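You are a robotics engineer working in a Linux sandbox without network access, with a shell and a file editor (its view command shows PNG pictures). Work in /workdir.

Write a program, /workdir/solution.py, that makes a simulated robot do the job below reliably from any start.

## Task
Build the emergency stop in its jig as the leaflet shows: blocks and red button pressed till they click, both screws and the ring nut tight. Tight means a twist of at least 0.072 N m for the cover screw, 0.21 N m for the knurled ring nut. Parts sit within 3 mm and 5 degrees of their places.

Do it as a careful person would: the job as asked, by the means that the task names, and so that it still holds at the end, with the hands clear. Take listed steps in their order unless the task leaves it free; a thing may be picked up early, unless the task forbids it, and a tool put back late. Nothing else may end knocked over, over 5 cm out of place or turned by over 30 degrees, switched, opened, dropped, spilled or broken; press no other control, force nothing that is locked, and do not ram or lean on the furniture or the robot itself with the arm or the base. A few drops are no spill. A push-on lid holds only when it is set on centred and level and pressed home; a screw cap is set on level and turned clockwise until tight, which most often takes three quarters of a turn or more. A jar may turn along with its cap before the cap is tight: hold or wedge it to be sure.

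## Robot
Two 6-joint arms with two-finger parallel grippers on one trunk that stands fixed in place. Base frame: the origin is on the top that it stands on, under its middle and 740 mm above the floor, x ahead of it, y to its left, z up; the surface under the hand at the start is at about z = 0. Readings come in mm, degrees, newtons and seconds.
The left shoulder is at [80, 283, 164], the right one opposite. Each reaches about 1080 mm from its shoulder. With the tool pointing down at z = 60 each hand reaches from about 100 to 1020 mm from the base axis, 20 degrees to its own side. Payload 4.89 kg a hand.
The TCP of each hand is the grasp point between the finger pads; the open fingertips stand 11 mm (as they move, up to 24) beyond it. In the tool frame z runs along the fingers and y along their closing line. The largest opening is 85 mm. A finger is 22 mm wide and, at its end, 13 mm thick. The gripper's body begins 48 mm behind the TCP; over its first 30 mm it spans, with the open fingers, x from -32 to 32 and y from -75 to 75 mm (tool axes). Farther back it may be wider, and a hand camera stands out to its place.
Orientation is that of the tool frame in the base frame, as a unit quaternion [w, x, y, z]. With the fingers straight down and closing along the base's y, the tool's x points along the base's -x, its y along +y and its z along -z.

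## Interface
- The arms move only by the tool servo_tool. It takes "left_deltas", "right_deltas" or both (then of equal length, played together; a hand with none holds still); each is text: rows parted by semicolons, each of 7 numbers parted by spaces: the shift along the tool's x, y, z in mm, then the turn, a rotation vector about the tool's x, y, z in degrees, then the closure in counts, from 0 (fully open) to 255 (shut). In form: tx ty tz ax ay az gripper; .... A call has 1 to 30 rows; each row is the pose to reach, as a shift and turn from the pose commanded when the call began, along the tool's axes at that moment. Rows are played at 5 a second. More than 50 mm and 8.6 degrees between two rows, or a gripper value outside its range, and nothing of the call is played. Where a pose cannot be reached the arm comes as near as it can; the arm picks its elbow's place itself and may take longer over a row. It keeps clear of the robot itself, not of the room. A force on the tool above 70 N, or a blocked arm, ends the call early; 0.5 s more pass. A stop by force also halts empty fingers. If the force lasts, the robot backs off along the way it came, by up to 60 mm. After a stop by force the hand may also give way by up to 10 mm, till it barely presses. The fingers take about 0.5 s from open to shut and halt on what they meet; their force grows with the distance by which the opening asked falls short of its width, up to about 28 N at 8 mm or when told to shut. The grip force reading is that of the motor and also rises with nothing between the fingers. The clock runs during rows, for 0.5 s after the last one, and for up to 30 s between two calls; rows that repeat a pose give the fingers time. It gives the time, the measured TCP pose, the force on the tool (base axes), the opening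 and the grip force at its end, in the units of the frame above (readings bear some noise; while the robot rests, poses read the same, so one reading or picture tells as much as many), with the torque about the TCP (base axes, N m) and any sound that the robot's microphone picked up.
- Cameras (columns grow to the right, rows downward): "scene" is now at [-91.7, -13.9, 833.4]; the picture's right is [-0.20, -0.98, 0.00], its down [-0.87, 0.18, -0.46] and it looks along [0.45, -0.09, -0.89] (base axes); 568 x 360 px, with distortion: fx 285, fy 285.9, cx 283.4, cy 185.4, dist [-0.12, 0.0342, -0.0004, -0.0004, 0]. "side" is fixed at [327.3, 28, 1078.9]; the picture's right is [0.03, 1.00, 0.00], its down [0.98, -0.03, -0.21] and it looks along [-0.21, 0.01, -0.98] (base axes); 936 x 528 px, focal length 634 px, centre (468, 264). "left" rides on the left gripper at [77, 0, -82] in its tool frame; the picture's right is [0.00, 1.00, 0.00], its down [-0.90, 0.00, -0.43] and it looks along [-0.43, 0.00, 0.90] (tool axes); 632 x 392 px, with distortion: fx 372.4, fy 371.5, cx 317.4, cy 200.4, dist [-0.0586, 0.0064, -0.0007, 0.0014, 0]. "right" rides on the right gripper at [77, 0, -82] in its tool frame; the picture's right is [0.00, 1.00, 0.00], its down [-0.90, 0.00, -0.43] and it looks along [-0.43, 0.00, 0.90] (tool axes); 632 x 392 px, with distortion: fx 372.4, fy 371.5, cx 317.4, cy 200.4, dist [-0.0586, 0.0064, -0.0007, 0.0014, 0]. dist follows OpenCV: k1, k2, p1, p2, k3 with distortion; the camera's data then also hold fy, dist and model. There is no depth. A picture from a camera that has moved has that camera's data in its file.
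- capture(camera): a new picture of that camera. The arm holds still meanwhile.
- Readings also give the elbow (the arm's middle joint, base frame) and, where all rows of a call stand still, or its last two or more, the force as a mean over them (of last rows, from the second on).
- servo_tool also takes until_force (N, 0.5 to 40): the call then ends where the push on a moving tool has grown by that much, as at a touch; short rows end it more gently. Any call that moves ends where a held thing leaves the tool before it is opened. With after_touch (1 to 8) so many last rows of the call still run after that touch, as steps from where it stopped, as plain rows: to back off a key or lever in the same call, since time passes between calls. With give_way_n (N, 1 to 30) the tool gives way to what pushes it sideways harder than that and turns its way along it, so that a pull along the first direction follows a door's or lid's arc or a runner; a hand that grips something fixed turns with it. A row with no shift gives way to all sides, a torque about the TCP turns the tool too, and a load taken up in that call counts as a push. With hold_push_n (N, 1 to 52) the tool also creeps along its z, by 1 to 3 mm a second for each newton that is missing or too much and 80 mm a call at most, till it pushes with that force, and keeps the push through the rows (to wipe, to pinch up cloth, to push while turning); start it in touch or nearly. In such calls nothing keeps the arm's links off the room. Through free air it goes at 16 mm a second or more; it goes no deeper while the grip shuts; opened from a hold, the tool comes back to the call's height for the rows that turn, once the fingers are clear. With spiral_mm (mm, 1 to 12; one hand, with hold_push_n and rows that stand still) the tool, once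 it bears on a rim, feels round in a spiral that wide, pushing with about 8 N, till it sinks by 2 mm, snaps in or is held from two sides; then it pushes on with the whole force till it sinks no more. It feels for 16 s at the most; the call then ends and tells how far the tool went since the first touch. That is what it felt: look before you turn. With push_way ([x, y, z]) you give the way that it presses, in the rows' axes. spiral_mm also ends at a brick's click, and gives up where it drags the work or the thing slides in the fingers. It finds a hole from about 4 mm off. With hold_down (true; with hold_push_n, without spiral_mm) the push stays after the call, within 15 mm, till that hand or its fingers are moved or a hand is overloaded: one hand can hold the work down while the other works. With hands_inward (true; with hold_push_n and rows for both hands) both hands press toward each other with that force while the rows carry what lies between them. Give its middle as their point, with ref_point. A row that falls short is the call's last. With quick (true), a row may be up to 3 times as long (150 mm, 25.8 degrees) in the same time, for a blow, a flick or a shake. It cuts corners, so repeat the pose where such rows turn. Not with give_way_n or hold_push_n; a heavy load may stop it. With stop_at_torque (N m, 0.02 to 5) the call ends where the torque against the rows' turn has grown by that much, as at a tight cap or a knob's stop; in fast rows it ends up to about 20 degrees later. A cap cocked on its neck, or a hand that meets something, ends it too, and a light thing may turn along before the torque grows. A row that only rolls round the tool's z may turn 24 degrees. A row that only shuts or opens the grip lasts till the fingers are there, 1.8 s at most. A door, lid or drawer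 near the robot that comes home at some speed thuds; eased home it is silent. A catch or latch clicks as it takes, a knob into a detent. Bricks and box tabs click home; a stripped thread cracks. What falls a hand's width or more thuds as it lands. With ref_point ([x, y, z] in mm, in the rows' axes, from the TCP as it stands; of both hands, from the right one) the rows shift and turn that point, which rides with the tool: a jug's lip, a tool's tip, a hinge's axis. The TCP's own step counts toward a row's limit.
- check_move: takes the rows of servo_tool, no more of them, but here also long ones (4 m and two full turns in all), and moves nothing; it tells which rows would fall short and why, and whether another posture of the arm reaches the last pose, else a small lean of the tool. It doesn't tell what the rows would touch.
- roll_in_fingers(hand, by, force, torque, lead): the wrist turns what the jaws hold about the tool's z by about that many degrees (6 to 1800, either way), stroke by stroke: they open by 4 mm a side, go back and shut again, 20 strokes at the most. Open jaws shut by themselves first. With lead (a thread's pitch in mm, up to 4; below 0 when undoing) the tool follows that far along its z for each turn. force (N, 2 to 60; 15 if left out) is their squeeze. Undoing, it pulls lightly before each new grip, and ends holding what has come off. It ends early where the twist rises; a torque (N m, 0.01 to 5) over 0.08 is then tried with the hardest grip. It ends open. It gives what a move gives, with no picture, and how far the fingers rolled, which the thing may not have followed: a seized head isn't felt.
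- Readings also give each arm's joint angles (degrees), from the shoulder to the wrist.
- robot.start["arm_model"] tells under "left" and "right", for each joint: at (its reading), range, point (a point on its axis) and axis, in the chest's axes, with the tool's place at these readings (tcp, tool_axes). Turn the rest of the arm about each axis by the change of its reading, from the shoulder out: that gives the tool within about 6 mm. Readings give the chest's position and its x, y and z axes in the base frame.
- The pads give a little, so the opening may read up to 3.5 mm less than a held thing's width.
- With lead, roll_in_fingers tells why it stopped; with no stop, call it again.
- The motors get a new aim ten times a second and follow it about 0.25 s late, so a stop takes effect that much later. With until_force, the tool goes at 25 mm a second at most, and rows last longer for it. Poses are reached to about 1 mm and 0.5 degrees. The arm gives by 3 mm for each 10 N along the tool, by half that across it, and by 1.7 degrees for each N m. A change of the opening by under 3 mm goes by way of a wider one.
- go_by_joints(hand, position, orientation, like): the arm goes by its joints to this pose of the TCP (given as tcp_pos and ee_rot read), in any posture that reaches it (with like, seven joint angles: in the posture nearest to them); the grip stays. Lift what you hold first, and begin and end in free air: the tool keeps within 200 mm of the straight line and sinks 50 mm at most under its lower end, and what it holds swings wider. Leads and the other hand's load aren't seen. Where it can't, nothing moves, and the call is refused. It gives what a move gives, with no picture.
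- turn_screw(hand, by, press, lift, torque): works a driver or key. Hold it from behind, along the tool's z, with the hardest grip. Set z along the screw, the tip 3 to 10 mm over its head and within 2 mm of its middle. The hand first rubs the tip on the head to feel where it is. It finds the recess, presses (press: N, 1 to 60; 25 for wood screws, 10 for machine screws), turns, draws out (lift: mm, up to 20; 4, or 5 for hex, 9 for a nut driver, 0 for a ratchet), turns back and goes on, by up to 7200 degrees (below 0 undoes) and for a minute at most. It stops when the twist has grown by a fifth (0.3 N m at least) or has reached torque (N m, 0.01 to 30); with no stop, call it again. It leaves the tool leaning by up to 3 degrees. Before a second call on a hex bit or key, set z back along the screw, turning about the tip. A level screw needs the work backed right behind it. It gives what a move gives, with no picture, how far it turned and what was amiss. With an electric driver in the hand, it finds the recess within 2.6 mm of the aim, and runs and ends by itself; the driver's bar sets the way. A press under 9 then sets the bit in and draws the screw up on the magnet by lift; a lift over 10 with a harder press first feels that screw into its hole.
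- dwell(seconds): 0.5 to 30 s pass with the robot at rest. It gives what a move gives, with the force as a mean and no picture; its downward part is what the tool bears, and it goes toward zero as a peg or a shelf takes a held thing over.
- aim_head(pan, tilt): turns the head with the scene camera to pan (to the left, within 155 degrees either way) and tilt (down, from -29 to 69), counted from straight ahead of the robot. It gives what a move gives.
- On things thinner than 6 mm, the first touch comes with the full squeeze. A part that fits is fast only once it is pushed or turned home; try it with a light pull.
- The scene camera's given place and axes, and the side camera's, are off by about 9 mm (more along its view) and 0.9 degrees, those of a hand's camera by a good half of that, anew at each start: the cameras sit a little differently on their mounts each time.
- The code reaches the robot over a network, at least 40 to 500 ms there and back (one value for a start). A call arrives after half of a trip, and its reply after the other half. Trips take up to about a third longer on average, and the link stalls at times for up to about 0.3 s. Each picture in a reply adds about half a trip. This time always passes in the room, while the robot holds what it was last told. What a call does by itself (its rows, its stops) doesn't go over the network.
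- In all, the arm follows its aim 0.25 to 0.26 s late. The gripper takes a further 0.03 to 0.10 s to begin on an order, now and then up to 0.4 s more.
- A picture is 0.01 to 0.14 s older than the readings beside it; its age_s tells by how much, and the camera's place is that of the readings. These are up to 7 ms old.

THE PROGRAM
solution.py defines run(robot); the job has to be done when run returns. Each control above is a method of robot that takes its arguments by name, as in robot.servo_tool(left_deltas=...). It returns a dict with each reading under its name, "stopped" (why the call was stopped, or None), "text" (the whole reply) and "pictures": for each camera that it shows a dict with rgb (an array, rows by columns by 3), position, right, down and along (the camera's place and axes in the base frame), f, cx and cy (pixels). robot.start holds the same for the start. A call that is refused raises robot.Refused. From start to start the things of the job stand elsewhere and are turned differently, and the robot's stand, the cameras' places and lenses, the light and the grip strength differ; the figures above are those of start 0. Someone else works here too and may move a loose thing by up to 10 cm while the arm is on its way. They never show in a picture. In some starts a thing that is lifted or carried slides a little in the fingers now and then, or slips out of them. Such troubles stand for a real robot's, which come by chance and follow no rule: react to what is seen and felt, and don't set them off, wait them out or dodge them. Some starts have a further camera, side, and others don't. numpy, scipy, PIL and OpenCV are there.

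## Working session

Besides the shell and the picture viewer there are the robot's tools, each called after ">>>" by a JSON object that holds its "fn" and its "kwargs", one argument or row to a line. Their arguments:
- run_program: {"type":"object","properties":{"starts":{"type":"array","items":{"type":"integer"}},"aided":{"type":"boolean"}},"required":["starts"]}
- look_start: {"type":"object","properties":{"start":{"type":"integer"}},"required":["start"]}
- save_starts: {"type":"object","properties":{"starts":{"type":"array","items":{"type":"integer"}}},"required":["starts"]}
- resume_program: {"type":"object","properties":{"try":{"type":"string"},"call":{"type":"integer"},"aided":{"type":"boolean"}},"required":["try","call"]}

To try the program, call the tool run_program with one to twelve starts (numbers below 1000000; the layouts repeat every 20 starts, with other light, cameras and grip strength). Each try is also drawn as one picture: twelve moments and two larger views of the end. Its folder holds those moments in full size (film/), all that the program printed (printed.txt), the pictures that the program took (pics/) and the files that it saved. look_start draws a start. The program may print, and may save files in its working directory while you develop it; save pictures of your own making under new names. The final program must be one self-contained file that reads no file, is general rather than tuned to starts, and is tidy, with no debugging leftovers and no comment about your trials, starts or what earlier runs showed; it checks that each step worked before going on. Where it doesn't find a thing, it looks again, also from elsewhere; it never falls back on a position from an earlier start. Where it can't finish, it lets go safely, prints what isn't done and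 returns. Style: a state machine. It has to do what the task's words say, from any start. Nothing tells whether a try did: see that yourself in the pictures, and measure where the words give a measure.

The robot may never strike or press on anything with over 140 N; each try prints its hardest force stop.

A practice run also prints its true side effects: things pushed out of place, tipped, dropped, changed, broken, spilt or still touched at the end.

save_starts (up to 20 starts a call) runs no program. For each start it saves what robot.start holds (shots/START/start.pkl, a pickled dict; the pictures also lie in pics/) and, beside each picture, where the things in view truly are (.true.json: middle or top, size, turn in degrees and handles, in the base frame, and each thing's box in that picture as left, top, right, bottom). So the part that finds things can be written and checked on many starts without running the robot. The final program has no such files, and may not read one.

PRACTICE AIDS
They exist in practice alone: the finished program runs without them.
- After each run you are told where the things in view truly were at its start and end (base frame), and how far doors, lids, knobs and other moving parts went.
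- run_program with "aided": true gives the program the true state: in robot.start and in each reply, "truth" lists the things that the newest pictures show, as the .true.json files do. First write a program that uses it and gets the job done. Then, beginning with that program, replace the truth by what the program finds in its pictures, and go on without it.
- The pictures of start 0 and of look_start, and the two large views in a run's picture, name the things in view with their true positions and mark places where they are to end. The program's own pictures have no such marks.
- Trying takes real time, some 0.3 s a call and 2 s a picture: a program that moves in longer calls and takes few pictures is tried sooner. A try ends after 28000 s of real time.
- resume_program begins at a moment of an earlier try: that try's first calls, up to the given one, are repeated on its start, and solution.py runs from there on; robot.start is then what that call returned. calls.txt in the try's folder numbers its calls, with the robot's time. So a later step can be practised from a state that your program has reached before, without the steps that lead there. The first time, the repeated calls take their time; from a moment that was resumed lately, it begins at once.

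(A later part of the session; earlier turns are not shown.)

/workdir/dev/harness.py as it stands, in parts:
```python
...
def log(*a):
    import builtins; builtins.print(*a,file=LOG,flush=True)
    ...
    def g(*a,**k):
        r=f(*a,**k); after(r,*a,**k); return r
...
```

>>> {"fn": "run_program", "kwargs": {
  "starts": [0,1,2,3,4,6],
  "aided": true
}}

```text
start 0: the program ran to its end; ended at 1168 s after 417 calls; force stops 0; side effects: none; picture: runs/036_start0/film.png
truly, at the start (base frame, mm): switch cover middle [317.0, 147.0, 25.0], turned 95.0 degrees; legend ring middle [158.0, -165.0, 44.0], turned -90.0 degrees; contact block middle [142.0, 218.0, 21.0], turned 6.0 degrees; contact block middle [210.0, -35.0, 21.0], turned 177.0 degrees; terminal block middle [121.0, 266.0, 20.0], turned 94.0 degrees; knurled ring nut middle [147.0, -228.0, 36.0], turned 93.0 degrees; mushroom button middle [95.0, -245.0, 38.0], turned 90.0 degrees; leaflet middle [506.0, 51.0, 133.0], turned -87.0 degrees; cross screwdriver middle [295.0, -153.0, 15.0], turned -75.0 degrees
truly, at the end (base frame, mm): switch cover middle [129.0, 49.0, 55.0], turned -90.0 degrees; legend ring middle [158.0, -165.0, 44.0], turned -90.0 degrees; contact block middle [129.0, 41.0, 31.0], turned 90.0 degrees; contact block middle [130.0, 59.0, 31.0], turned 90.0 degrees; terminal block middle [130.0, 19.0, 30.0], turned -90.0 degrees; cover screw middle [130.0, 1.0, 46.0], turned 112.0 degrees; cover screw middle [130.0, 99.0, 46.0], turned 116.0 degrees; knurled ring nut middle [147.0, -228.0, 36.0], turned 93.0 degrees; mushroom button middle [95.0, -245.0, 38.0], turned 90.0 degrees; leaflet middle [506.0, 51.0, 133.0], turned -87.0 degrees
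Trouble with running the second screw down: the second screw is not in its seat
Trouble with setting in the second screw: no hand can bring the second screw to its place
Trouble with setting in the second screw: the second screw is nowhere to be seen
Trouble with setting in the second screw: no hand can bring the second screw to its place
Trouble with setting in the second screw: no hand can bring the second screw to its place
Not done: setting in the second screw, running the second screw down, tightening the first screw, tightening the second screw, putting the screwdriver back, the legend ring, setting on the ring nut, tightening the ring nut, the red button, the last look at the switch.

start 1: the program ran to its end; ended at 1873 s after 717 calls; force stops 0; side effects: none; picture: runs/036_start1/film.png
truly, at the start (base frame, mm): switch cover middle [160.0, 231.0, 25.0], turned 14.0 degrees; legend ring middle [158.0, -165.0, 44.0], turned -90.0 degrees; contact block middle [273.0, 197.0, 21.0], turned -135.0 degrees; contact block middle [302.0, 373.0, 21.0], turned -1.0 degrees; terminal block middle [28.0, 253.0, 20.0], turned 35.0 degrees; knurled ring nut middle [158.0, -239.0, 36.0], turned 87.0 degrees; mushroom button middle [95.0, -245.0, 38.0], turned 90.0 degrees; leaflet middle [475.0, 84.0, 133.0], turned -72.0 degrees; cross screwdriver middle [265.0, -181.0, 15.0], turned -83.0 degrees; switch case middle [130.0, 49.0, 20.0], turned -90.0 degrees
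truly, at the end (base frame, mm): switch cover middle [130.0, 50.0, 55.0], turned -90.0 degrees; legend ring middle [158.0, -165.0, 44.0], turned -90.0 degrees; contact block middle [130.0, 59.0, 31.0], turned 89.0 degrees; contact block middle [130.0, 41.0, 31.0], turned 89.0 degrees; terminal block middle [130.0, 19.0, 30.0], turned -90.0 degrees; knurled ring nut middle [158.0, -239.0, 36.0], turned 87.0 degrees; mushroom button middle [95.0, -245.0, 38.0], turned 90.0 degrees; switch case middle [130.0, 48.0, 20.0], turned -90.0 degrees
Trouble with running the first screw down: the first screw is not in its seat
Trouble with setting in the first screw: no hand can bring the first screw to its place
Trouble with setting in the first screw: the first screw could not be picked up
Trouble with setting in the first screw: the first screw is nowhere to be seen
Trouble with setting in the first screw: the first screw is nowhere to be seen
Not done: setting in the first screw, running the first screw down, setting in the second screw, running the second screw down, tightening the first screw, tightening the second screw, putting the screwdriver back, the legend ring, setting on the ring nut, tightening the ring nut, the red button, the last look at the switch.

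start 2: the program ran to its end; ended at 1016 s after 365 calls; force stops 0; side effects: none; picture: runs/036_start2/film.png
truly, at the start (base frame, mm): switch cover middle [32.0, -181.0, 25.0], turned 91.0 degrees; legend ring middle [142.0, 165.0, 44.0], turned 90.0 degrees; contact block middle [287.0, -156.0, 21.0], turned 77.0 degrees; contact block middle [-49.0, -133.0, 21.0], turned 75.0 degrees; terminal block middle [265.0, -93.0, 20.0], turned -158.0 degrees; cover screw middle [210.0, 150.0, 27.0], turned -90.0 degrees; cover screw middle [210.0, 190.0, 27.0], turned -90.0 degrees; knurled ring nut middle [141.0, 256.0, 36.0], turned -96.0 degrees; mushroom button middle [205.0, 245.0, 38.0], turned -90.0 degrees
truly, at the end (base frame, mm): switch cover middle [171.0, -50.0, 55.0], turned 90.0 degrees; legend ring middle [142.0, 165.0, 44.0], turned 90.0 degrees; contact block middle [171.0, -41.0, 32.0], turned 90.0 degrees; contact block middle [170.0, -59.0, 31.0], turned 90.0 degrees; terminal block middle [170.0, -19.0, 30.0], turned -90.0 degrees; cover screw middle [170.0, -99.0, 46.0], turned 99.0 degrees; cover screw middle [170.0, -1.0, 46.0], turned 101.0 degrees; knurled ring nut middle [141.0, 256.0, 36.0], turned -96.0 degrees; mushroom button middle [205.0, 245.0, 38.0], turned -90.0 degrees; cross screwdriver middle [301.0, 146.0, 15.0], turned 89.0 degrees; switch case middle [170.0, -49.0, 20.0], turned 90.0 degrees
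Trouble with putting the screwdriver back: the driver could not be passed from hand to hand
Trouble with emptying the right hand: the driver could not be passed from hand to hand
Trouble with putting the screwdriver back: the driver could not be passed from hand to hand
Trouble with emptying the right hand: the driver could not be passed from hand to hand
Trouble with putting the screwdriver back: the driver could not be passed from hand to hand
Trouble with emptying the right hand: the driver could not be passed from hand to hand
Trouble with putting the screwdriver back: the driver could not be passed from hand to hand
Trouble with emptying the right hand: the driver could not be passed from hand to hand
Not done: putting the screwdriver back, the legend ring, setting on the ring nut, tightening the ring nut, the red button, the last look at the switch.

start 3: the program ran to its end; ended at 569 s after 222 calls; force stops 0; side effects: none; picture: runs/036_start3/film.png
truly, at the start (base frame, mm): switch cover middle [179.0, 265.0, 25.0], turned -65.0 degrees; legend ring middle [158.0, -165.0, 44.0], turned -90.0 degrees; contact block middle [16.0, 130.0, 21.0], turned -22.0 degrees; contact block middle [265.0, 68.0, 21.0], turned 130.0 degrees; terminal block middle [82.0, 302.0, 20.0], turned -158.0 degrees; knurled ring nut middle [161.0, -239.0, 36.0], turned 93.0 degrees; mushroom button middle [95.0, -245.0, 38.0], turned 90.0 degrees; leaflet middle [519.0, 36.0, 133.0], turned -95.0 degrees
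truly, at the end (base frame, mm): switch cover middle [179.0, 265.0, 25.0], turned -65.0 degrees; legend ring middle [158.0, -165.0, 44.0], turned -90.0 degrees; contact block middle [130.0, 59.0, 31.0], turned 90.0 degrees; contact block middle [130.0, 41.0, 31.0], turned -90.0 degrees; terminal block middle [82.0, 302.0, 20.0], turned -158.0 degrees; cover screw middle [90.0, -190.0, 27.0], turned 90.0 degrees; knurled ring nut middle [161.0, -239.0, 36.0], turned 93.0 degrees; mushroom button middle [95.0, -245.0, 38.0], turned 90.0 degrees; switch case middle [130.0, 48.0, 20.0], turned -90.0 degrees
Trouble with the first contact block: the first contact block has left the right hand
Trouble with the terminal block: no hand can bring the terminal block to its place
Trouble with the terminal block: no hand can bring the terminal block to its place
Trouble with the terminal block: no hand can bring the terminal block to its place
Trouble with the terminal block: no hand can bring the terminal block to its place
Not done: the terminal block, the cover, setting in the first screw, running the first screw down, setting in the second screw, running the second screw down, tightening the first screw, tightening the second screw, putting the screwdriver back, the legend ring, setting on the ring nut, tightening the ring nut, the red button, the last look at the switch.

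start 4: the program ran to its end; ended at 1277 s after 486 calls; force stops 0; side effects: none; picture: runs/036_start4/film.png
truly, at the start (base frame, mm): switch cover middle [269.0, 18.0, 25.0], turned 21.0 degrees; legend ring middle [158.0, -165.0, 44.0], turned -90.0 degrees; contact block middle [64.0, 176.0, 21.0], turned -165.0 degrees; contact block middle [306.0, 101.0, 21.0], turned 50.0 degrees; terminal block middle [316.0, 196.0, 20.0], turned 166.0 degrees; knurled ring nut middle [158.0, -245.0, 36.0], turned 90.0 degrees; mushroom button middle [95.0, -245.0, 38.0], turned 90.0 degrees; leaflet middle [507.0, 145.0, 133.0], turned -100.0 degrees; cross screwdriver middle [290.0, -151.0, 15.0], turned -95.0 degrees
truly, at the end (base frame, mm): switch cover middle [131.0, 51.0, 55.0], turned 90.0 degrees; legend ring middle [158.0, -165.0, 44.0], turned -90.0 degrees; contact block middle [130.0, 59.0, 31.0], turned -90.0 degrees; contact block middle [130.0, 41.0, 31.0], turned -90.0 degrees; terminal block middle [130.0, 19.0, 30.0], turned 90.0 degrees; knurled ring nut middle [158.0, -245.0, 36.0], turned 90.0 degrees; mushroom button middle [95.0, -245.0, 38.0], turned 90.0 degrees; switch case middle [130.0, 49.0, 20.0], turned -90.0 degrees
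Trouble with running the first screw down: the first screw is not in its seat
Trouble with setting in the first screw: the first screw is nowhere to be seen
Trouble with setting in the first screw: no hand can bring the first screw to its place
Trouble with setting in the first screw: no hand can bring the first screw to its place
Trouble with setting in the first screw: the first screw is nowhere to be seen
Not done: setting in the first screw, running the first screw down, setting in the second screw, running the second screw down, tightening the first screw, tightening the second screw, putting the screwdriver back, the legend ring, setting on the ring nut, tightening the ring nut, the red button, the last look at the switch.

start 6: the program ran to its end; ended at 2111 s after 794 calls; force stops 0; side effects: sb case was pushed out of place; picture: runs/036_start6/film.png
truly, at the start (base frame, mm): switch cover middle [268.0, 245.0, 25.0], turned 172.0 degrees; legend ring middle [158.0, -165.0, 44.0], turned -90.0 degrees; contact block middle [226.0, 78.0, 21.0], turned -53.0 degrees; contact block middle [278.0, 158.0, 21.0], turned 64.0 degrees; terminal block middle [302.0, -1.0, 20.0], turned -77.0 degrees; knurled ring nut middle [157.0, -239.0, 36.0], turned 103.0 degrees; mushroom button middle [95.0, -245.0, 38.0], turned 90.0 degrees; leaflet middle [514.0, 145.0, 133.0], turned -77.0 degrees; cross screwdriver middle [253.0, -224.0, 15.0], turned -110.0 degrees; switch case middle [130.0, 49.0, 20.0], turned -90.0 degrees
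truly, at the end (base frame, mm): switch cover middle [105.0, 105.0, 67.0], turned -70.0 degrees; legend ring middle [158.0, -165.0, 44.0], turned -90.0 degrees; contact block middle [102.0, 114.0, 43.0], turned -69.0 degrees; contact block middle [108.0, 97.0, 43.0], turned 111.0 degrees; terminal block middle [116.0, 77.0, 42.0], turned -69.0 degrees; knurled ring nut middle [157.0, -239.0, 36.0], turned 103.0 degrees; mushroom button middle [95.0, -245.0, 38.0], turned 90.0 degrees; switch case middle [106.0, 104.0, 32.0], turned -69.0 degrees
Trouble with tightening the first screw: the screwdriver has left the left hand
Trouble with tightening the second screw: the driver gets no hold in the screw
Trouble with emptying the right hand: the screwdriver has left the right hand
Trouble with tightening the second screw: no hand can bring the screwdriver to its place
Trouble with tightening the second screw: no hand can bring the screwdriver to its place
Trouble with tightening the second screw: the screwdriver is nowhere to be seen
Not done: tightening the second screw, putting the screwdriver back, the legend ring, setting on the ring nut, tightening the ring nut, the red button, the last look at the switch.
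```

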